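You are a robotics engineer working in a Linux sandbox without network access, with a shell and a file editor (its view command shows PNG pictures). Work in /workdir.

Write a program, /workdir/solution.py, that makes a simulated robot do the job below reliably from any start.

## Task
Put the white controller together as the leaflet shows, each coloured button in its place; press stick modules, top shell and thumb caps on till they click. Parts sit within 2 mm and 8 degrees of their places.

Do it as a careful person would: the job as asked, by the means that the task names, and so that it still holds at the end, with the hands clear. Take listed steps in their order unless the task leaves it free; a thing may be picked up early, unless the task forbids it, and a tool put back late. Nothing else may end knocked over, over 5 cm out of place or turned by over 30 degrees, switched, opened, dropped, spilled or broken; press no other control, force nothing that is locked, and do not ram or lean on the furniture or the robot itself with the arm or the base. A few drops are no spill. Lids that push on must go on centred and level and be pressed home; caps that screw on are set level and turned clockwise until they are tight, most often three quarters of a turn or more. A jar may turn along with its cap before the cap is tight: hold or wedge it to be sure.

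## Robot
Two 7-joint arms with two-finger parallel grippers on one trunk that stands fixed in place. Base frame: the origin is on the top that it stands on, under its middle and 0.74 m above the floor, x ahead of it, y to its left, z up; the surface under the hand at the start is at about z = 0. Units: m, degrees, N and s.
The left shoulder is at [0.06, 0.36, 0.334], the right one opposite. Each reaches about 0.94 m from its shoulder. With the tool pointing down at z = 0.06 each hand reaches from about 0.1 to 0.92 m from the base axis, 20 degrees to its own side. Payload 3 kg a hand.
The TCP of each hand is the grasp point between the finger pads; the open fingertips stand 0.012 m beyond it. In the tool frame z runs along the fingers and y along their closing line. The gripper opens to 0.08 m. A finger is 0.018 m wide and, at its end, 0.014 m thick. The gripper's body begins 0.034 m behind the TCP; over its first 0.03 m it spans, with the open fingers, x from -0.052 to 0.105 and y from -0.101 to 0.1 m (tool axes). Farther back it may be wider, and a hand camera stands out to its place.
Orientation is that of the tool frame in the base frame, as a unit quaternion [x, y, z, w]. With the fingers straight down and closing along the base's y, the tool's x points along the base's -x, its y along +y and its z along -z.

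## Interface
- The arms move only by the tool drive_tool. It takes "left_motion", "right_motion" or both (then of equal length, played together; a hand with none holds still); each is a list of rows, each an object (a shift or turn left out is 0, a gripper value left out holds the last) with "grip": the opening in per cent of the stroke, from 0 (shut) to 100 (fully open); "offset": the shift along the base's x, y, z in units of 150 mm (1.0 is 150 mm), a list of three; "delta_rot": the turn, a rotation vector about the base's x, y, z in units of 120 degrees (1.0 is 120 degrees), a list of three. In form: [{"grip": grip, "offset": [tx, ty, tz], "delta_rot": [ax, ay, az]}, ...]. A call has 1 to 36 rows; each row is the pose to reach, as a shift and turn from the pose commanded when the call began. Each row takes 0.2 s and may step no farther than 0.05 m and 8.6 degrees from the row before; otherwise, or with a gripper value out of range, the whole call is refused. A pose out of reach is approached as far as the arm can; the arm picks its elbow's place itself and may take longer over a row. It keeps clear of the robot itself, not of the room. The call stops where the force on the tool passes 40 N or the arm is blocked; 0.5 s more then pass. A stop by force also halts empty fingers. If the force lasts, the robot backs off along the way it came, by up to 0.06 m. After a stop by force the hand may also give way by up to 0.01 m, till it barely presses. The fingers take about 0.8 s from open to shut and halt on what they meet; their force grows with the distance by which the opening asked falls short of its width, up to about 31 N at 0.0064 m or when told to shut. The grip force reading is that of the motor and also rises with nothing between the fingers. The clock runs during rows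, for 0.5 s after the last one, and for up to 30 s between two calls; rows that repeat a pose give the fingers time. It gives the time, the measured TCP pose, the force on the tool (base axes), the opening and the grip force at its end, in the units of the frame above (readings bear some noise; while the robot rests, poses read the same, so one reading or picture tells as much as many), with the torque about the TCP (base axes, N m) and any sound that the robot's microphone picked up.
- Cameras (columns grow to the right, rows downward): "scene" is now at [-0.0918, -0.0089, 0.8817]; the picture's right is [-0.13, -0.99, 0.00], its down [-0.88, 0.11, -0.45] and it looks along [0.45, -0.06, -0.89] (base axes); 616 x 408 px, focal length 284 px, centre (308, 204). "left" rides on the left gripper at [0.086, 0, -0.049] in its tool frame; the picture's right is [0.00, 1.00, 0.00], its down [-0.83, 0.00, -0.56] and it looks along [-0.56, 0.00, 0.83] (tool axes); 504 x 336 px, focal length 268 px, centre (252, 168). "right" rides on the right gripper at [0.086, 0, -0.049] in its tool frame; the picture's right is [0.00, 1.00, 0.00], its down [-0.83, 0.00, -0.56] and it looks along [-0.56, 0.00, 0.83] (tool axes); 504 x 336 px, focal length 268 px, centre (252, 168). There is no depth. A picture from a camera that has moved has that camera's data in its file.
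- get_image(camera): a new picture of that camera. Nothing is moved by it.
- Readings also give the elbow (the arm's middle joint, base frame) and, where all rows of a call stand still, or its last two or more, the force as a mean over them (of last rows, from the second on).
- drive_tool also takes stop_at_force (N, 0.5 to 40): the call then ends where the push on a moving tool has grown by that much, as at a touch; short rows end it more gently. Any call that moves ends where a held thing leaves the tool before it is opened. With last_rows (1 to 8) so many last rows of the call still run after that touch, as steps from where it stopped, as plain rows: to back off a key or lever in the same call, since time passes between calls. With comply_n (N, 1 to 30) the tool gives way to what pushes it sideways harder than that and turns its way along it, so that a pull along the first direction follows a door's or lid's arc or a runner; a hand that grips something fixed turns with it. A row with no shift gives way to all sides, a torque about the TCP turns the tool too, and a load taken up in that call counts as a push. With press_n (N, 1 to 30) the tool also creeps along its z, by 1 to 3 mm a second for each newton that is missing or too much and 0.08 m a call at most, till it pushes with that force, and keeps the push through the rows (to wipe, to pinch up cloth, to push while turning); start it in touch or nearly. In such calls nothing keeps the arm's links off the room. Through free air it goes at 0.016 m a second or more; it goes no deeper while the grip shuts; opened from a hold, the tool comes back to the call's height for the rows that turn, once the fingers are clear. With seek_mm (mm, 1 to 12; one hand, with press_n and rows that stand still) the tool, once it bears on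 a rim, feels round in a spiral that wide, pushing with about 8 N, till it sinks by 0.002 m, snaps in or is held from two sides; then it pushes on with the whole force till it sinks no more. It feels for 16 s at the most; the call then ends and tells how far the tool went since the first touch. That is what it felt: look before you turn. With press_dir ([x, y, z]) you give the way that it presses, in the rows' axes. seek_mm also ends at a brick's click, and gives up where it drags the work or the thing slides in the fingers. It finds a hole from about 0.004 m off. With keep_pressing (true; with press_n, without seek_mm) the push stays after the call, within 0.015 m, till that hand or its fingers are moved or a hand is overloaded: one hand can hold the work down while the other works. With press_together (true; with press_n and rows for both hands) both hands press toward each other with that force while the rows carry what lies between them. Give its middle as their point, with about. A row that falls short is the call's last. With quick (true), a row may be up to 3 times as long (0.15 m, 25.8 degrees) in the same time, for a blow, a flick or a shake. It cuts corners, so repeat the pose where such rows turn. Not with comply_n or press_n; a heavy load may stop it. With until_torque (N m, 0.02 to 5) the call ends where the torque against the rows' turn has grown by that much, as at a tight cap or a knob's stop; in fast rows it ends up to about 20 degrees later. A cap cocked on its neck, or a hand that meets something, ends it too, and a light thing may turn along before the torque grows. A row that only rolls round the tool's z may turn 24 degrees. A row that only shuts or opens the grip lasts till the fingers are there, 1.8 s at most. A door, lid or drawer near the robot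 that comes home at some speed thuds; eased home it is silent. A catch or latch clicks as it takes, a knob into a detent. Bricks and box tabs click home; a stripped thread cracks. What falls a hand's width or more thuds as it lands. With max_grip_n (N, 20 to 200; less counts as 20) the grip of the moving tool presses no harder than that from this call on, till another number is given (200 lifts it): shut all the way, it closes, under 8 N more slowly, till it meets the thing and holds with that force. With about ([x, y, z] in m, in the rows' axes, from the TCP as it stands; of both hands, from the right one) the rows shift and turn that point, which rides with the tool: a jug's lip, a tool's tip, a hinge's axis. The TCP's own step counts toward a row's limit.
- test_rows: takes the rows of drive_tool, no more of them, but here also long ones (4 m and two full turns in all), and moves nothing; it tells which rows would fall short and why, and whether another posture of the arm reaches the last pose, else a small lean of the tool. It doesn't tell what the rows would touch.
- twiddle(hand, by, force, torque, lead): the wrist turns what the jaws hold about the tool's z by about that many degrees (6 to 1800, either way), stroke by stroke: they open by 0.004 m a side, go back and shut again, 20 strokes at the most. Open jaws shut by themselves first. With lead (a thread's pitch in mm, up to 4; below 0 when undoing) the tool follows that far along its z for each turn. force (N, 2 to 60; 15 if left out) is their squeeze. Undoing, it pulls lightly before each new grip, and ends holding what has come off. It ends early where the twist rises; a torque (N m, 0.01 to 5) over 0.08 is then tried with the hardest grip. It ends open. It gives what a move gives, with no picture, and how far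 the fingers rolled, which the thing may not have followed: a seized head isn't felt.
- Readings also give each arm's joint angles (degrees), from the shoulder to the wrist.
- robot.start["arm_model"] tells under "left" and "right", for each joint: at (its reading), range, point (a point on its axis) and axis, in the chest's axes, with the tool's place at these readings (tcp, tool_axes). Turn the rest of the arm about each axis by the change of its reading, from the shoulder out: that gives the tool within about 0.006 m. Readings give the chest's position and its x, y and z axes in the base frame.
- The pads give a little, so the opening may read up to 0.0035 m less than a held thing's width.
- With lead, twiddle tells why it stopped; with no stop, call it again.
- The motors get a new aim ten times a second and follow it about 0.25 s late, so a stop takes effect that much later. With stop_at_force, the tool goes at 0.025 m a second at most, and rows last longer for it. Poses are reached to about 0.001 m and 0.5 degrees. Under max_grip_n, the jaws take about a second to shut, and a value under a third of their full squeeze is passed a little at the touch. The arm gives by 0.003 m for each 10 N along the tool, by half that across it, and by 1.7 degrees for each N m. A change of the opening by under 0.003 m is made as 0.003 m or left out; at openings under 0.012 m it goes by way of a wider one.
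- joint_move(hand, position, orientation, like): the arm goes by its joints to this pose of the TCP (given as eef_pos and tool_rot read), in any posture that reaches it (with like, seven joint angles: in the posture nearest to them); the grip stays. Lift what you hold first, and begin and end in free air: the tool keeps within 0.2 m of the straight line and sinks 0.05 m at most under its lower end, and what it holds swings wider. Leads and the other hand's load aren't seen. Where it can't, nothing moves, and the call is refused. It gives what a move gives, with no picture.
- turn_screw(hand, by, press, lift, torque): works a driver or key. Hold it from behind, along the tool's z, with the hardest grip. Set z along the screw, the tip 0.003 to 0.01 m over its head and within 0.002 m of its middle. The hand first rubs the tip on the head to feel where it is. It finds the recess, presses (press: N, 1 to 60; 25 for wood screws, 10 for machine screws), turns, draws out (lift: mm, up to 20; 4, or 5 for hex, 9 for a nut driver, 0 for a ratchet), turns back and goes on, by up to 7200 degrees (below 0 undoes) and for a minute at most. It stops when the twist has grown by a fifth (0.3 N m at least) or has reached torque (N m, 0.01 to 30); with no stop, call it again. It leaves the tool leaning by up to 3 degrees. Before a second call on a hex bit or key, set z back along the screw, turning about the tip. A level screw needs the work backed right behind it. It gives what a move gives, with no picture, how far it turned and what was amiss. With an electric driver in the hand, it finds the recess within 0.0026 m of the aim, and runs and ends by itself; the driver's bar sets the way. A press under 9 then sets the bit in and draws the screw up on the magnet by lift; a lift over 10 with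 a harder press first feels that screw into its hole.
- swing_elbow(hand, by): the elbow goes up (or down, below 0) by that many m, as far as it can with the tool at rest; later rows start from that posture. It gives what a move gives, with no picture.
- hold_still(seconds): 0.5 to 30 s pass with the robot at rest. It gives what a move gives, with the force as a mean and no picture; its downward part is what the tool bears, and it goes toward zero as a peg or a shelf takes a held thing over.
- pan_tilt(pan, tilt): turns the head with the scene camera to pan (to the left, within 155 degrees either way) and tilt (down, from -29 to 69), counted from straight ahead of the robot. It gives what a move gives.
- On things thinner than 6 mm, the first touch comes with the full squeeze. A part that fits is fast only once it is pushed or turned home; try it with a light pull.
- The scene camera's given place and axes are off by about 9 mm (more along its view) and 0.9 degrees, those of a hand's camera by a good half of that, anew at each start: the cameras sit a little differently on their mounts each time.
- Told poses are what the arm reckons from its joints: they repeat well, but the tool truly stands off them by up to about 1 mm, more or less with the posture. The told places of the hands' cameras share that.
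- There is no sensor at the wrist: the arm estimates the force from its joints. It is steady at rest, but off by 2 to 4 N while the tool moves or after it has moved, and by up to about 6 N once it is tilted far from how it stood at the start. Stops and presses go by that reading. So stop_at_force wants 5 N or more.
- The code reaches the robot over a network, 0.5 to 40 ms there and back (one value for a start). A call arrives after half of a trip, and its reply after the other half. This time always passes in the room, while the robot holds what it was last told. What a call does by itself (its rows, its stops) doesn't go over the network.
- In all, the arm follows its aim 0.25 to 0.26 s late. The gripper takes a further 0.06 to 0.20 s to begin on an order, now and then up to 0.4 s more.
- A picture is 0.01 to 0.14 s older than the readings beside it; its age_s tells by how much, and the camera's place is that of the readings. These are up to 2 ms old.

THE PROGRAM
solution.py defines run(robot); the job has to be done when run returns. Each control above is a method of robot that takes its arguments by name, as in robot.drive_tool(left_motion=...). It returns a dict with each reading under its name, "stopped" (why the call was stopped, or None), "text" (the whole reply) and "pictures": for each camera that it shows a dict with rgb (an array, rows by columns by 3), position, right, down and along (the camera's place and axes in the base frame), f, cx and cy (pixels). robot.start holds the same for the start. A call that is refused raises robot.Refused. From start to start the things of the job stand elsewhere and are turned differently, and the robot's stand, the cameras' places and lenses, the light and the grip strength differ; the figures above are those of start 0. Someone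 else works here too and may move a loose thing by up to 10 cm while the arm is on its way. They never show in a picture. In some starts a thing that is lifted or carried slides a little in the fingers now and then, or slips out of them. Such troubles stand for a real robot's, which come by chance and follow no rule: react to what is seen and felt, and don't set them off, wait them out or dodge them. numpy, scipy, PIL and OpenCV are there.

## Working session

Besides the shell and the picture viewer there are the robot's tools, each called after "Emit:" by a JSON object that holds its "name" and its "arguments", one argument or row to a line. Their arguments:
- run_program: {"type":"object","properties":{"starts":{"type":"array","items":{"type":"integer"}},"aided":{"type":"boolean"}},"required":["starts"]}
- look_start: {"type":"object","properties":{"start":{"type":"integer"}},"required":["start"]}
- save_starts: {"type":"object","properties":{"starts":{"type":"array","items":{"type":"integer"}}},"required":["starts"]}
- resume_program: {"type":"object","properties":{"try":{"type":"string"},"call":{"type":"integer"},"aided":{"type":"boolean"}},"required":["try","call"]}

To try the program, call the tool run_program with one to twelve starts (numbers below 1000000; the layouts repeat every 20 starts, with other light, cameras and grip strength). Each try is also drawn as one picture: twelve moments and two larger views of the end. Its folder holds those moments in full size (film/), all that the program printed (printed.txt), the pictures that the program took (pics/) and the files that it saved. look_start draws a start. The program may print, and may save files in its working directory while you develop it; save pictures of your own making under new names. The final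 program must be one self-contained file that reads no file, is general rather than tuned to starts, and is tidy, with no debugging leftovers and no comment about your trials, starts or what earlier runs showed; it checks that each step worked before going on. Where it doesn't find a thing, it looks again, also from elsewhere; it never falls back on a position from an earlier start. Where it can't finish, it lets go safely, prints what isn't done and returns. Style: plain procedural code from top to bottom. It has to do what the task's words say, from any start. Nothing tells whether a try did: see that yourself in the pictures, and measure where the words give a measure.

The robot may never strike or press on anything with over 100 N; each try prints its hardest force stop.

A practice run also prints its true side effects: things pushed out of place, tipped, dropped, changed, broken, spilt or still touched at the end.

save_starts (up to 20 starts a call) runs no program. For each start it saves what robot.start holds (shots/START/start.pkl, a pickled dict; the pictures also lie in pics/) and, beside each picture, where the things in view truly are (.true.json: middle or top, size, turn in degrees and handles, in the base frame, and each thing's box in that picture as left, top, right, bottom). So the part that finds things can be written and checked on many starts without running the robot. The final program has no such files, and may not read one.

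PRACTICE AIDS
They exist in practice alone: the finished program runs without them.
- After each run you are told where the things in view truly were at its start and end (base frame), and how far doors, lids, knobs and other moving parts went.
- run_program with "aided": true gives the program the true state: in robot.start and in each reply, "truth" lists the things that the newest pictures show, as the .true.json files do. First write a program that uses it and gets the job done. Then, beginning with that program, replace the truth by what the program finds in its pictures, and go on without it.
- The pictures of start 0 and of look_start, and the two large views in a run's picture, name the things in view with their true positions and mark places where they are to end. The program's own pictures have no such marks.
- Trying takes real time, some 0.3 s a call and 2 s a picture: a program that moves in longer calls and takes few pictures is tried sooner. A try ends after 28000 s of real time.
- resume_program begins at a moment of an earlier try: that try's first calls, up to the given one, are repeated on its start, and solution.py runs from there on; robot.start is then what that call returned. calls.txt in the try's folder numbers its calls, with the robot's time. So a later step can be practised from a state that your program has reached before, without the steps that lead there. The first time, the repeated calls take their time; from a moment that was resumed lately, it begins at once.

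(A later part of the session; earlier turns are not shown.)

```bash
cd /workdir && wc -l src/*.py && cat mk.sh && cat src/0_head.py src/a_geom.py src/d_arm.py
```

```text
   32 src/0_head.py
  133 src/a_geom.py
   27 src/b_models.py
   36 src/b_parts.py
  168 src/c_fit.py
  160 src/d_arm.py
  196 src/e_see.py
  232 src/f_plan.py
  428 src/g_act.py
  102 src/h_job.py
 1514 total
#!/bin/bash
# usage: mk.sh [final | experiment.py] -> solution.py
cd /workdir
if [ "$1" = final ]; then (for f in src/[0a-y]_*.py; do cat $f; echo; echo; done) | grep -v '#dev$' | python -c "import sys;print(sys.stdin.read().rstrip())" > solution.py
else (for f in src/[0a-y]_*.py; do cat $f; echo; echo; done; cat rec.py $1) > solution.py; fi
python -c "import ast;ast.parse(open('solution.py').read())"
from itertools import permutations, product

import cv2
import numpy as np
from numpy.linalg import inv, norm
from scipy import ndimage
from scipy.optimize import least_squares
from scipy.spatial import cKDTree
from scipy.spatial.transform import Rotation


class Record:
    def __init__(self, **fields):
        self.__dict__.update(fields)


class Stuck(Exception):
    """The job cannot go on."""


VOXEL = 0.4
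UPPER_ARM, FOREARM = 326.6, 392.8
SIDE = {'left': 1, 'right': -1}
DOWN = np.diag([-1.0, 1.0, -1.0, 1.0])
CAMERA = np.array([[0, -0.8271, -0.5621, 86], [1, 0, 0, 0], [0, -0.5621, 0.8271, -49], [0, 0, 0, 1]])
TRAY_SIZE, TRAY_MIDDLE = np.array([540.0, 260.0, 7.05]), np.array([0.0, 7.0, 0.0])
LEAFLET_SIZE = (420.0, 302.0)
LEANS = (-32, 51)
BODY_RADIUS = 107.0
HIGH = 180.0
state = Record(mount=dict.fromkeys(SIDE, CAMERA), white=dict.fromkeys(SIDE, np.zeros(3)), leaflet=None, things=[],
               seats=[], failed=[], refuted=[], hand='right', load=None, inspected=None, clicked=False)
# ---------------------------------------------------------------- geometry

def frame(position=(0, 0, 0), rotvec=(0, 0, 0)):
    """A 4 x 4 pose from a shift (mm) and a rotation vector (degrees)."""
    pose = np.eye(4)
    pose[:3, :3] = cv2.Rodrigues(np.radians(np.asarray(rotvec, float)))[0]
    pose[:3, 3] = position
    return pose


def flat(x, y, z=0.0, yaw=0.0):
    return frame((x, y, z), (0, 0, yaw))


def apply(pose, points):
    return np.asarray(points, float) @ pose[:3, :3].T + pose[:3, 3]


def rotvec_of(pose):
    return Rotation.from_matrix(pose[:3, :3]).as_rotvec(degrees=True)


def yaw_of(pose):
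    return np.degrees(np.arctan2(pose[1, 0] - pose[0, 1], pose[0, 0] + pose[1, 1]))


def tilt_of(pose):
    return np.degrees(np.arccos(np.clip(pose[2, 2], -1, 1)))


def heading(vector):
    return np.degrees(np.arctan2(vector[1], vector[0]))


def wrap(angle, period=360.0):
    return (angle + period / 2) % period - period / 2


def unit(vectors):
    return vectors / np.maximum(norm(vectors, axis=-1, keepdims=True), 1e-9)


def nudged(pose, change, pivot=(0, 0, 0)):
    """The pose shifted by change[:3] and turned by change[3:6] about one of its own points, in the outer axes."""
    centre = apply(pose, pivot)
    return frame(centre + change[:3], change[3:6]) @ frame(-centre) @ pose


# ---------------------------------------------------------------- shapes of the parts

def rounded(corners):
    """The outline through corners (x, y, radius), listed anticlockwise."""
    corners = np.array(corners, float)
    points = []
    for before, (x, y, radius), after in zip(np.roll(corners, 1, 0), corners, np.roll(corners, -1, 0)):
        into, out = unit(np.array([x, y]) - before[:2]), unit(after[:2] - [x, y])
        bend = wrap(heading(out) - heading(into))
        inward = np.sign(bend) * np.array([-into[1], into[0]])
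        centre = [x, y] - into * radius * np.tan(np.radians(abs(bend)) / 2) + inward * radius
        for share in np.linspace(0, 1, int(abs(bend) / 10) + 2 if radius else 1):
            angle = np.radians(heading(-inward) + share * bend)
            points.append(centre + radius * np.array([np.cos(angle), np.sin(angle)]))
    points = np.array(points)
    return points[norm(points - np.roll(points, 1, 0), axis=1) > 0.02]


def circle(radius, x=0.0, y=0.0):
    angles = np.linspace(0, 2 * np.pi, 40, endpoint=False)
    return np.c_[x + radius * np.cos(angles), y + radius * np.sin(angles)]


def box(width, depth, x=0.0, y=0.0, yaw=0.0, radius=0.0):
    points = rounded([(i * width / 2, j * depth / 2, radius) for i, j in ((1, -1), (1, 1), (-1, 1), (-1, -1))])
    return points @ flat(0, 0, 0, yaw)[:2, :2].T + [x, y]


def cross(reach, half, x=0.0):
    arm = np.array([[reach, -half], [reach, half], [half, half]])
    return np.vstack([arm @ flat(0, 0, 0, yaw)[:2, :2].T for yaw in (0, 90, 180, 270)]) + [x, 4 if x else 0]


def inset(outline, by):
    along = unit(unit(np.roll(outline, -1, 0) - outline) + unit(outline - np.roll(outline, 1, 0)))
    return outline + by * np.c_[-along[:, 1], along[:, 0]]


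def ribs(x, y, span, length, low, high, yaw=0.0):
    """The four ribs of a square socket, their middles span apart."""
    return [(box(1.5, length, *apply(flat(x, y, 0, yaw + side), (span / 2, 0, 0))[:2], yaw + side), low, high)
            for side in (0, 90, 180, 270)]


def edge_samples(solid, spacing):
    """Rows of point, tangent, the normals of the two faces that meet there, and whether they meet sharply."""
    outline, low, high, rise, bevel = (*solid, 0.0, 0.0)[:5]
    sides = unit(np.roll(outline, -1, 0) - outline) @ [[0, -1, 0], [1, 0, 0]]
    up = np.tile([0.0, 0.0, 1.0], (len(outline), 1))
    slopes = unit(sides * rise + up * bevel)
    rims = [(outline, low, sides, -up), (inset(outline, bevel), high, slopes if rise else sides, up)]
    rows = []
    for rim, z, first, second in rims + ([(outline, high - rise, sides, slopes)] if rise else []):
        loop = np.c_[np.vstack([rim, rim[:1]]), np.full(len(rim) + 1, z)]
        lengths = np.r_[0, np.cumsum(norm(np.diff(loop, axis=0), axis=1))]
        for s in np.arange(spacing / 2, lengths[-1], spacing):
            k = np.searchsorted(lengths, s) - 1
            tangent = unit(loop[k + 1] - loop[k])
            rows.append(np.r_[loop[k] + tangent * (s - lengths[k]), tangent, first[k], second[k], first[k] @ second[k] < 0.8])
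    for corner, side, before in zip(outline, sides, np.roll(sides, 1, 0)):
        for z in np.arange(low + 0.9, high - rise - 0.5, spacing) if high - low > 2.5 else ():
            rows.append(np.r_[corner, z, 0, 0, 1, side, before, side @ before < 0.8])
    return np.array(rows)


def build(solids, spacing=1.0):
    """Edge samples and a voxel grid of a part made of prisms: (outline, low, high), and for a bevelled top also
    the bevel's height and width. Clockwise outlines are holes."""
    rows = np.vstack([edge_samples(solid, spacing) for solid in solids])
    least, most = rows[:, :3].min(0), rows[:, :3].max(0)
    grid = np.zeros(((most - least + 2) / VOXEL).astype(int)[::-1], np.uint8)
    for solid in solids:
        outline, low, high, rise, bevel = (*solid, 0.0, 0.0)[:5]
        filled = cv2.contourArea(outline.astype(np.float32), True) > 0
        for z, layer in zip(least[2] - 1 + VOXEL * np.arange(len(grid)), grid):
            if low - VOXEL / 2 <= z <= high + VOXEL / 2:
                cut = inset(outline, np.interp(z, [high - rise, high], [0, bevel])) if rise else outline
                cv2.fillPoly(layer, [np.round((cut - least[:2] + 1) / VOXEL * 16).astype(np.int32)], int(filled), shift=4)
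    grid = ndimage.binary_erosion(grid)
    inside = np.argwhere(grid)
    inside = np.random.default_rng(0).choice(inside, 80)[:, ::-1] * VOXEL + least - 1
    sparse = rows[np.unique(np.round(rows[:, :3] / 2), axis=0, return_index=True)[1], :3]
    return Record(points=rows[:, :3], tangents=rows[:, 3:6], first=rows[:, 6:9], second=rows[:, 9:12],
                           sharp=rows[:, 12] > 0, grid=grid, corner=least - 1, inside=inside, sparse=sparse,
                           middle=(least + most) / 2, size=most - least, radius=norm((most - least)[:2]) / 2)
# ---------------------------------------------------------------- moving the arms

def tool_at(position, yaw, lean=0.0):
    """A tool pose with the fingers down. At yaw 0 the camera is on the robot's side; lean raises the camera."""
    return frame(position, (0, 0, yaw)) @ frame(rotvec=(0, lean, 0)) @ DOWN


def tool_pose(hand):
    pose = frame(1000 * np.array(state.reading[hand + '_eef_pos']))
    pose[:3, :3] = Rotation.from_quat(state.reading[hand + '_tool_rot']).as_matrix()
    return pose


def shoulder(hand):
    return np.array([60.0, 360.0 * SIDE[hand], 334.0])


def easy_yaw(hand, position):
    """The yaw at which the wrist is in the middle of its range."""
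    return heading(position - shoulder(hand)) - 45 * SIDE[hand]


def joints_for(hand, tool):
    """The places of the wrist and the elbow and the seven joint angles at this pose, with the elbow straight up."""
    rolls = np.radians(np.arange(-209, 120, 3.0))[:, None]
    axis, side = tool[:3, 2], SIDE[hand]
    outward = -np.cos(rolls) * tool[:3, 0] - side * np.sin(rolls) * tool[:3, 1]
    wrist = tool[:3, 3] - 207 * axis - 88 * outward
    span = wrist - shoulder(hand)
    length, radial = norm(span, axis=1), unit(span * [1, 1, 0])
    at_wrist = np.arccos(np.clip((FOREARM ** 2 + length ** 2 - UPPER_ARM ** 2) / (2 * FOREARM * length), -1, 1))
    slope = (np.arccos(span[:, 2] / length) + at_wrist + np.radians(12.1))[:, None]
    forearm = np.sin(slope) * radial + np.cos(slope) * [0, 0, 1]
    hinge, across = np.cross(outward, axis), np.cross([0, 0, 1], radial)
    twist = np.degrees(np.arctan2((np.cross(across, hinge) * forearm).sum(1), (hinge * across).sum(1)))
    k = np.argmin(600 * abs((hinge * forearm).sum(1)) + abs(twist))
    at_elbow = np.arccos(np.clip((FOREARM ** 2 + UPPER_ARM ** 2 - length[k] ** 2) / (2 * FOREARM * UPPER_ARM), -1, 1))
    bend = 206.8 - np.degrees(at_elbow)
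    lift = np.degrees(slope[k, 0]) - bend
    fold = np.degrees(np.arctan2(forearm[k] @ outward[k], forearm[k] @ axis))
    elbow = shoulder(hand) + radial[k] * UPPER_ARM * np.sin(np.radians(lift + 14.6))
    angles = [-side * heading(span[k]), lift, 0, bend, -side * twist[k], fold, np.degrees(rolls[k, 0])]
    return wrist[k], elbow, np.array(angles)


def tool_numbers(hand, pose):
    """Position, lean (as a rotation vector, after the yaw) and yaw, the yaw counted the way the wrist can turn."""
    axis = np.cross([0, 0, -1.0], pose[:3, 2])
    lean = unit(axis) * np.degrees(np.arctan2(norm(axis), -pose[2, 2]))
    middle = easy_yaw(hand, pose[:3, 3])
    yaw = middle + wrap(yaw_of(frame(rotvec=-lean) @ pose @ DOWN) - middle)
    return np.r_[pose[:3, 3], apply(flat(0, 0, 0, -yaw), lean), yaw]


def way_between(hand, start, goal, step=45.0):
    first = tool_numbers(hand, start)
    change = tool_numbers(hand, goal) - first
    rows = int(np.ceil(max(norm(change[:3]) / step, norm(change[3:]) / 7.5, 0.1)))
    stations = first + np.outer(np.arange(1, rows + 1) / rows, change)
    return [flat(*numbers[:3], numbers[6]) @ frame(rotvec=numbers[3:6]) @ DOWN for numbers in stations]


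def rows_for(hand, poses, grip=None):
    aim = state.aim[hand]
    rows = [{'offset': list((pose[:3, 3] - aim[:3, 3]) / 150), 'delta_rot': list(rotvec_of(pose @ inv(aim)) / 120)}
            for pose in poses]
    return [dict(row, grip=float(np.clip(grip / 0.8, 0, 100))) for row in rows] if grip is not None else rows


def got_there(hand, goal, reading):
    """Take in the reading after a move. True if the tool is at the goal."""
    state.reading = reading
    state.clicked |= 'snap' in (reading.get('heard') or '')
    say(hand, '', goal)  #dev
    miss = inv(goal) @ tool_pose(hand)
    there = not reading.get('stopped') and norm(miss[:3, 3]) < 5 and norm(rotvec_of(miss)) < 3
    state.aim[hand] = goal if there else tool_pose(hand)
    return there


def drive(hand, poses, grip=None, **options):
    """Play the poses, with the jaws going to grip (mm). True if the tool got to the last one."""
    for start in range(0, len(poses), 22):
        part = poses[start:start + 22]
        state.robot.what = 'drive %s' % (options or '')  #dev
        if not got_there(hand, part[-1], state.robot.drive_tool(**{hand + '_motion': rows_for(hand, part, grip)}, **options)):
            return False
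    return True


def swing(hand, goal):
    """Go to the goal by the joints, which also sets the elbow straight up. True if the tool got there."""
    try:
        state.robot.what = 'swing'  #dev
        reading = state.robot.joint_move(hand=hand, position=list(goal[:3, 3] / 1000), like=list(joints_for(hand, goal)[2]),
                                         orientation=list(Rotation.from_matrix(goal[:3, :3]).as_quat()))
    except state.robot.Refused:
        log('  swing refused')  #dev
        return False
    return got_there(hand, goal, reading)


def move(hand, *goals, grip=None, step=45.0, rest=0, **options):
    poses = [state.aim[hand]]
    for goal in goals:
        poses += way_between(hand, poses[-1], goal, step)
    return drive(hand, poses[1:] + poses[-1:] * rest, grip, **options)


def shift(hand, x=0.0, y=0.0, z=0.0, **options):
    return move(hand, frame((x, y, z)) @ state.aim[hand], **options)


def opening(hand):
    return 1000 * state.reading[hand + '_finger_gap']


def hand_blocks(gap):
    """The hand as blocks (least corner, most corner) in the tool's frame; the first six are the fingers."""
    half = gap / 2
    finger = [((-9, half, -7), (9, half + 14, 12)), ((-10, half + 4, -18), (10, half + 21, -7)),
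              ((-10.5, half + 4, -45), (10.5, half + 27, -18))]
    body = [((-22, -101, -110), (22, 101, -34)), ((-52, -18, -80), (-22, 18, -44)), ((-55, -55, -260), (55, 55, -110)),
            ((22, -16, -85), (78, 16, -36)), ((78, -22, -95), (105, 22, -55))]
    return np.array(finger + [((x0, -y1, z0), (x1, -y0, z1)) for (x0, y0, z0), (x1, y1, z1) in finger] + body)


def corners_of(blocks):
    return blocks[..., list(product((0, 1), repeat=3)), [0, 1, 2]].reshape(-1, 3)


def make_view(picture, camera):
    """A picture made ready for fitting. A hand camera's place is reckoned from the tool's reading."""
    told = frame(1000 * np.array(picture['position']))
    told[:3, :3] = Rotation.from_matrix(np.array([picture['right'], picture['down'], picture['along']]).T).as_matrix()
    tones = cv2.GaussianBlur(np.sqrt(picture['rgb'].astype(np.float32) + 4), (0, 0), 0.7)
    grain = np.median(norm(tones[1:-1, 2:] - tones[1:-1, :-2], axis=2)) / 2
    view = Record(camera=camera, told=told, focal=picture['f'], rgb=picture['rgb'], tones=tones, fields={},
                           centre=np.array([picture['cx'], picture['cy']]) - 0.5, noise=2.5 * grain + 0.03)
    covered = np.pad(np.zeros(np.subtract(tones.shape[:2], 2), np.uint8), 1, constant_values=1)
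    if camera in SIDE:
        view.told = told @ inv(CAMERA)
        view.told[:3, 3] = tool_pose(camera)[:3, 3]
        for block in hand_blocks(opening(camera))[:6]:
            pixels = project(view, apply(inv(state.mount[camera]), corners_of(block)))
            cv2.fillConvexPoly(covered, cv2.convexHull(pixels.round().astype(np.int32)), 1)
    view.free = 1.0 - cv2.dilate(covered, np.ones((5, 5), np.uint8)).astype(np.float32)
    return view


def photo(camera):
    return make_view(state.robot.get_image(camera=camera)['pictures'][camera], camera)


def viewing_pose(target, yaw, lean, distance, lowest=50.0):
    """The tool pose whose camera has the target in the middle of its picture."""
    pose = tool_at((0, 0, 0), yaw, lean)
    sight, lens = (pose @ CAMERA)[:3, 2:].T
    position = np.asarray(target, float) - lens - sight * distance
    return frame(position + sight * max(lowest - position[2], 0) / sight[2]) @ pose
```

```bash
cd /workdir && cat src/f_plan.py && cat t20.py
```

```text
# ---------------------------------------------------------------- room for the hand

def obstacles(*ignored):
    """Points on everything that the hand must keep off, apart from the floor."""
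    clouds = [apply(thing.pose, thing.kind.shape.sparse) for thing in state.things if thing not in (*ignored, state.load)]
    edge = np.array([(u, v, 0) for u in np.arange(-270, 271, 3) for v in (-130, 130)]
                    + [(u, v, 0) for v in np.arange(-130, 131, 3) for u in (-270, 270)]) + TRAY_MIDDLE
    pegs = [(*point, 7) for peg in ((-34.7, 34.6), (34.7, 34.6), (-76.2, 3), (76.2, 3), (0, -34.5)) for point in circle(4, *peg)[::4]]
    clouds += [apply(state.base, edge), apply(state.base, pegs)]
    if state.leaflet is not None:
        sheet = [(x, y, 3) for x in np.arange(-212, 213, 8) for y in np.arange(0, 310, 8)]
        sides = [(x, y, z) for x in (-212, 212) for y in np.arange(0, 310, 8) for z in range(-140, 0, 10)]
        clouds.append(apply(state.leaflet, sheet + sides))
    return np.vstack(clouds)


def blocks_with_load(gap):
    if state.load is None:
        return hand_blocks(gap)
    points = apply(state.load.held, state.load.kind.shape.sparse)
    return np.vstack([hand_blocks(gap), [(points.min(0), points.max(0))]])


def room(tool, blocks, cloud):
    """The least distance of the blocks from the cloud and the robot's body, up to 20 mm; heights, being better known,
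    count threefold."""
    def beyond(points):
        return np.maximum(blocks[:, None, 0] - points, points - blocks[:, None, 1])

    corners = apply(tool, corners_of(blocks))
    if (corners[:, 2] - floor_at(corners)).min() < 0.4 or abs(apply(inv(state.base), corners)[:, 0]).max() > 560:
        return -1.0
    body = apply(inv(tool), shoulder('left' if tool[1, 3] > 0 else 'right') - np.outer(range(0, 340, 10), (0, 0, 1)))
    from_body = norm(np.maximum(beyond(body), 0), axis=2).min() - BODY_RADIUS
    local = apply(inv(tool), cloud)
    outside = beyond(local[((local > blocks[:, 0].min(0) - 20) & (local < blocks[:, 1].max(0) + 20)).all(1)])
    distances = norm(np.maximum(outside, 0) * [1, 1, 3], axis=2) + np.minimum(outside.max(2), 0)
    return min(distances.min(initial=20.0), from_body)


def strain(hand, tool):
    """A cost that grows as the arm nears the limits of its joints or leaves the room over the table; infinite beyond."""
    wrist, elbow, (_, _, _, bend, twist, fold, roll) = joints_for(hand, tool)
    spare = np.array([(25 + SIDE[hand] * (shoulder(hand) - elbow)[1]) / 1.5, bend - 22, 2 * (171 - bend), 95 - abs(twist),
                      fold + 26, 158 - abs(roll + 45), (wrist[2] - 100) / 2, 480 - abs(apply(inv(state.base), wrist)[0])])
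    return 6 * np.exp(-spare / 12).sum() if spare.min() > 0 else np.inf


def pose_cost(hand, tool, gap, cloud):
    """A cost for strain, for being near the cloud and for being like a pose that has failed before."""
    cost = strain(hand, tool)
    distance = room(tool, hand_blocks(gap), cloud) if cost < np.inf else 0
    if distance < 0.4:
        return np.inf
    changes = [inv(pose) @ tool for other, pose in state.failed if other == hand]
    return cost + 10 / distance + 8 * sum(norm(change[:3, 3]) < 18 and norm(rotvec_of(change)) < 20 for change in changes)


def change_cost(hand, tool):
    """A small cost for changing hands or turning the tool."""
    return norm(rotvec_of(inv(state.aim[hand]) @ tool)) / 90 if hand == state.hand else 2.5


def cheapest(options, finish, slack=1.0):
    """Of options (cost, ...), the plan with the least cost; finish(...) gives the further cost and the plan."""
    least, best = np.inf, None
    for cost, *option in sorted(options, key=lambda option: option[0]):
        if cost + slack >= least:
            break
        further, plan = finish(*option)
        if cost + further < least:
            least, best = cost + further, plan
    return least, best


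# ---------------------------------------------------------------- choosing grips

def seat_pose(seat):
    """Where the seat is; what carries it is taken to stand upright at its own seat's height."""
    if seat.parent is None:
        return state.things[0].pose @ seat.pose
    carrier = seat.parent.filled.pose
    ideal = seat_pose(seat.parent)
    turn = wrap(yaw_of(carrier) - yaw_of(ideal), seat.parent.kind.period)
    return flat(*carrier[:2, 3], ideal[2, 3], yaw_of(ideal) + turn) @ seat.pose


def carrier_of(seat):
    return seat.parent.filled if seat.parent else state.things[0]


def carried_by(carrier):
    """The part of the assembly and all that sits on it."""
    seats = [seat for seat in state.seats if seat.filled and carrier_of(seat) is carrier]
    return [carrier] + [thing for seat in seats for thing in carried_by(seat.filled)]


def plan_insertion(thing, seat):
    """A grip from above with which the part can be both taken and put in its seat, or None."""
    kind, cloud = thing.kind, obstacles(thing)
    if tilt_of(thing.pose) > 7:
        return None
    level = flat(*thing.pose[:3, 3], yaw_of(thing.pose))
    options = []
    for hand, tip, offset in product(SIDE, kind.tips, kind.offsets):
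        holds = [(turn, width, flat(0, 0, 0, turn - 90) @ tool_at((offset, 0, tip + 12), 0)) for turn, width, _ in kind.grips]
        placings = {turn: pose_cost(hand, seat_pose(seat) @ hold, width + 5, cloud) for turn, width, hold in holds}
        for turn, width, hold in holds:
            placing, other = min((cost + abs(wrap(other + yaw_of(seat_pose(seat)) - turn - yaw_of(level))) / 300, other)
                                 for other, cost in placings.items() if (other - turn) % kind.period == 0)
            cost = placing + change_cost(hand, level @ hold) + kind.tips.index(tip) + 0.4 * (offset != kind.offsets[0])
            plan = dict(hand=hand, thing=thing, width=width, tool=level @ hold, held=inv(hold), turn=flat(0, 0, 0, other - turn))
            options += [(cost + extra, Record(gap=width + play, **plan)) for play, extra in ((10, 0), (5, 1.5))]
    return cheapest(options, lambda plan: (pose_cost(plan.hand, plan.tool, plan.gap, cloud), plan))[1]


def righting(kind, held):
    """The lean at which to put down a part so that it ends as upright as can be, how far it must then fall, and a cost."""
    pitch = np.degrees(np.arctan2(*(DOWN @ held)[[0, 2], 2]))
    choices = []
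    for tilt in {*kind.tilts, *(-tilt for tilt in kind.tilts)}:
        final = np.clip(wrap(tilt - pitch), *LEANS)
        rest = abs(wrap(pitch + final - tilt))
        if rest < (10 if kind.shape.size[0] < 10 else 22):
            tool = tool_at((0, 0, 0), 0, final)
            fall = max(0, apply(tool @ held, kind.shape.sparse)[:, 2].min() - apply(tool, corners_of(hand_blocks(0)))[:, 2].min() + 0.8)
            choices.append((abs(tilt) / 3 + (rest / 11) ** 2 + fall ** 2 / 4 + (final / 45) ** 2, final, fall))
    return min(choices, default=(np.inf, 0.0, 0.0))


def rough_holds(thing):
    """Grips for a part in any pose, the tool leaning or not: cost, tool pose, the part's pose in the tool, width."""
    kind = thing.kind
    half, low, high = kind.patch
    patch = np.array([(x, 0, z) for x in np.linspace(-half, half, 1 + min(int(half), 6)) for z in np.linspace(low, high, 12)])
    is_round = len(kind.grips) > 4
    for turn, width, place in [*kind.grips[::2 if is_round and tilt_of(thing.pose) < 7 else 1], *kind.spare]:
        grip = flat(0, 0, 0, turn - 90) @ flat(place, 0)
        square = thing.pose @ grip
        slope, yaw = np.degrees(np.arctan2(square[2, 1], norm(square[:2, 1]))), heading(square[:3, 1]) - 90
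        if abs(slope) > (8 if is_round else 25):
            continue
        levelled = nudged(square, np.r_[0, 0, 0, apply(flat(0, 0, 0, yaw), (-slope, 0, 0))], patch.mean(0))
        centre, bottom = apply(levelled, patch.mean(0)), apply(thing.pose, kind.shape.sparse)[:, 2].min()
        for lean, along, lift in product((-32, -22, -11, 0, 13, 26, 39, 51), range(-14, 15, 2), (1.2, 3, 5.5, 8.8)):
            height = bottom + lift + 12 * np.cos(np.radians(lean)) + 9 * abs(np.sin(np.radians(lean)))
            tool = flat(*centre[:2], height, yaw) @ tool_at((along, 0, 0), 0, lean)
            x, _, z = apply(inv(tool) @ levelled, patch).T
            bite = np.mean((abs(x) < 8.3) & (z < 11.3) & (z > -7))
            if bite > 0.2:
                held = inv(tool) @ levelled @ inv(grip)
                cost = 1.2 / bite + abs(slope) / 8 + (lean / 45) ** 2 + abs(place) / 4 + righting(kind, held)[0]
                yield cost, tool, held, width, lean


def free_spots(thing):
    """Places on the tray for putting a part down, each with a cost for being crowded or far; and what is in the way."""
    spots = apply(state.base, [(u, v, 0) for u in range(-240, 241, 20) for v in range(-100, 111, 20)])
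    cloud = obstacles(thing)
    clutter = cKDTree(cloud[(cloud[:, 2] > state.base[2, 3] + 1) & (cloud[:, 2] < 80), :2])
    half = thing.kind.shape.size[:2].min() / 2
    free = clutter.query(spots[:, :2])[0] - half
    inside = (TRAY_SIZE[:2] / 2 - abs(apply(inv(state.base), spots) - TRAY_MIDDLE)[:, :2]).min(1) - half
    costs = 90 / np.clip(free, 1, 70) + norm(spots - middle_of(thing), axis=1) / 200
    return [(cost, spot) for cost, spot, ok in zip(costs, spots, (free > 10) & (inside > 14)) if ok], clutter


def plan_put_down(hand, thing, held, gap, places, cloud):
    """The cost and the tool pose for putting a held part down at a free place; if it is to lie, where it can be raised.
    A large part is turned toward the way it is to go in."""
    def finish(tool, spot):
        points = apply(tool @ held, np.vstack([shape.inside, shape.sparse[::4]]))
        free = clutter.query(points[:, :2])[0].min()
        if free < 8 or floor_at(points).min() < state.base[2, 3]:
            return np.inf, tool
        cost = pose_cost(hand, frame((0, 0, 0.5)) @ tool, gap, cloud) + max(0, 2 - free / 10)
        if cost < np.inf and tilt_of(tool @ held) > 45:
            cost += min(pose_cost(other, tool_at(spot + (0, 0, 18), heading((tool @ held)[:3, 2]) + flip, lean), gap + 15, cloud)
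                        for other in SIDE for flip, lean in zip((180, 0), LEANS))
        return cost, tool

    shape, (spots, clutter), options = thing.kind.shape, places, []
    _, lean, fall = righting(thing.kind, held)
    for yaw in range(0, 360, 30):
        tool = tool_at((0, 0, 0), yaw, lean)
        points = apply(tool @ held, shape.sparse)
        foot = np.r_[points.mean(0)[:2], points[:, 2].min() - fall]
        askew = abs(yaw_of(inv(state.base) @ tool @ held)) / 40 if shape.radius > 40 else 0
        options += [(cost + askew, frame(spot - foot) @ tool, spot) for cost, spot in spots]
    return cheapest(options, finish)


def plan_move(thing, *ignored):
    """A grip with which the part can be taken and put down at a free place, upright if that can be done, or None."""
    cloud, places, put_downs = obstacles(thing, *ignored), free_spots(thing), {}

    def finish(plan, key):
        cost = pose_cost(plan.hand, plan.tool, plan.gap, cloud)
        if cost < np.inf and key not in put_downs:
            put_downs[key] = plan_put_down(plan.hand, thing, plan.held, plan.gap, places, cloud)[0]
        return cost + put_downs.get(key, np.inf) - 4, plan

    options, arms = [], {}
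    for cost, tool, held, width, lean in rough_holds(thing):
        for hand in SIDE if cost < np.inf else ():
            key = hand, lean, round(yaw_of(tool @ DOWN))
            if key not in arms:
                arms[key] = strain(hand, tool) < np.inf and change_cost(hand, tool) + 4
            options += [(cost + arms[key] + extra, Record(hand=hand, thing=thing, width=width, gap=width + play, tool=tool,
                                                         held=held, turn=None), key)
                        for play, extra in ((10, 0), (5, 1.5)) if arms[key]]
    return cheapest(options, finish)[1]


def choose_plan(seat):
    """What to do next for the seat: put a part in, move one to where that can be done, or move its neighbour away."""
    def nearest(things, place):
        return sorted(things, key=lambda thing: norm(middle_of(thing) - place) * (thing is not state.inspected))

    loose = [thing for thing in state.things if not thing.seated]
    wanted = nearest([thing for thing in loose if thing.kind is seat.kind], seat_pose(seat)[:3, 3])
    for thing in wanted:
        plan = plan_insertion(thing, seat) or plan_move(thing)
        if plan:
            return plan
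    for thing in wanted:
        neighbours = nearest([other for other in loose if other is not thing], middle_of(thing))[:3]
        for other, ignored in [(other, [other]) for other in neighbours] + [(other, neighbours) for other in neighbours]:
            plan = plan_move(thing, *ignored) and plan_move(other)
            if plan:
                return plan
    return None
from dev import *
import re
S=pickle.load(open(glob.glob('shots/0/start.pkl')[0],'rb')); M=S['arm_model']
if __name__=='__main__': print(str(M['right'])[:1500])
def fk(hand,q):
    m=M[hand]; T=frame((0,0,334)); ax=[];pt=[]
    for a,at,p,x in zip(q,m['at'],m['point'],m['axis']):
        p=1000*np.array(p); ax.append(T[:3,:3]@x); pt.append(apply(T,p))
        T=T@frame(p,np.multiply(x,a-at))@frame(-p)
    E=frame(1000*np.array(m['tcp'])); E[:3,:3]=np.array(m['tool_axes']).T
    T=T@E; ax=np.array(ax); J=np.r_[np.cross(ax,T[:3,3]-np.array(pt)).T/1000,ax.T]
    return T,J
def sim(hand,q,poses,w=1.0,k=0,rest=None):
    q=np.array(q,float)
    for P in poses:
        for _ in range(2):
            T,J=fk(hand,q); e=np.r_[(P-T)[:3,3]/1000,np.radians(rotvec_of(P@inv(T)))]
            Ji=np.linalg.pinv(J); q=q+np.degrees(Ji@e)
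    return q
if __name__=='__main__':
  state.base=flat(338,30,7,-90); rows=[]
  for f in sorted(glob.glob('runs/025_start*/log.txt')):
    last={}
    for l in open(f):
        if l.startswith('      #') and l.split()[2] in('drive','swing'):
            h='left' if l.split()[1]=='l' else 'right'; j=np.array([int(x) for x in re.search(r'gap \S+ \[([^\]]*)\]',l).group(1).split()])
            if h in last and l.split()[2]=='drive' and abs(j-last[h]).max()>25:
                A,B=fk(h,last[h])[0],fk(h,j)[0]; z=max(A[2,3],B[2,3],70); A2,B2=A.copy(),B.copy(); A2[2,3]=B2[2,3]=z
                q=sim(h,last[h],way_between(h,A,A2,15)+way_between(h,A2,B2,15)+way_between(h,B2,B,15))
                rows.append((last[h][2],j[2],q[2],norm(rotvec_of(inv(A)@B)),norm((A-B)[:3,3])))
            last[h]=j
  R=np.array(rows); print(len(R)); d=R[:,1]-R[:,0]; p=R[:,2]-R[:,0]
  print('rms drift',d.std(),'resid',(d-p).std(),'slope',np.polyfit(p,d,1),np.percentile(abs(d-p),[50,90,99,100]))
  print(R[np.argsort(-abs(d))[:14]].round())
  for lo,hi in((0,20),(20,40),(40,70),(70,110),(110,181)):
      m=(R[:,3]>=lo)&(R[:,3]<hi); print(lo,hi,m.sum(),np.percentile(abs(d[m]),[50,90,100]))
```

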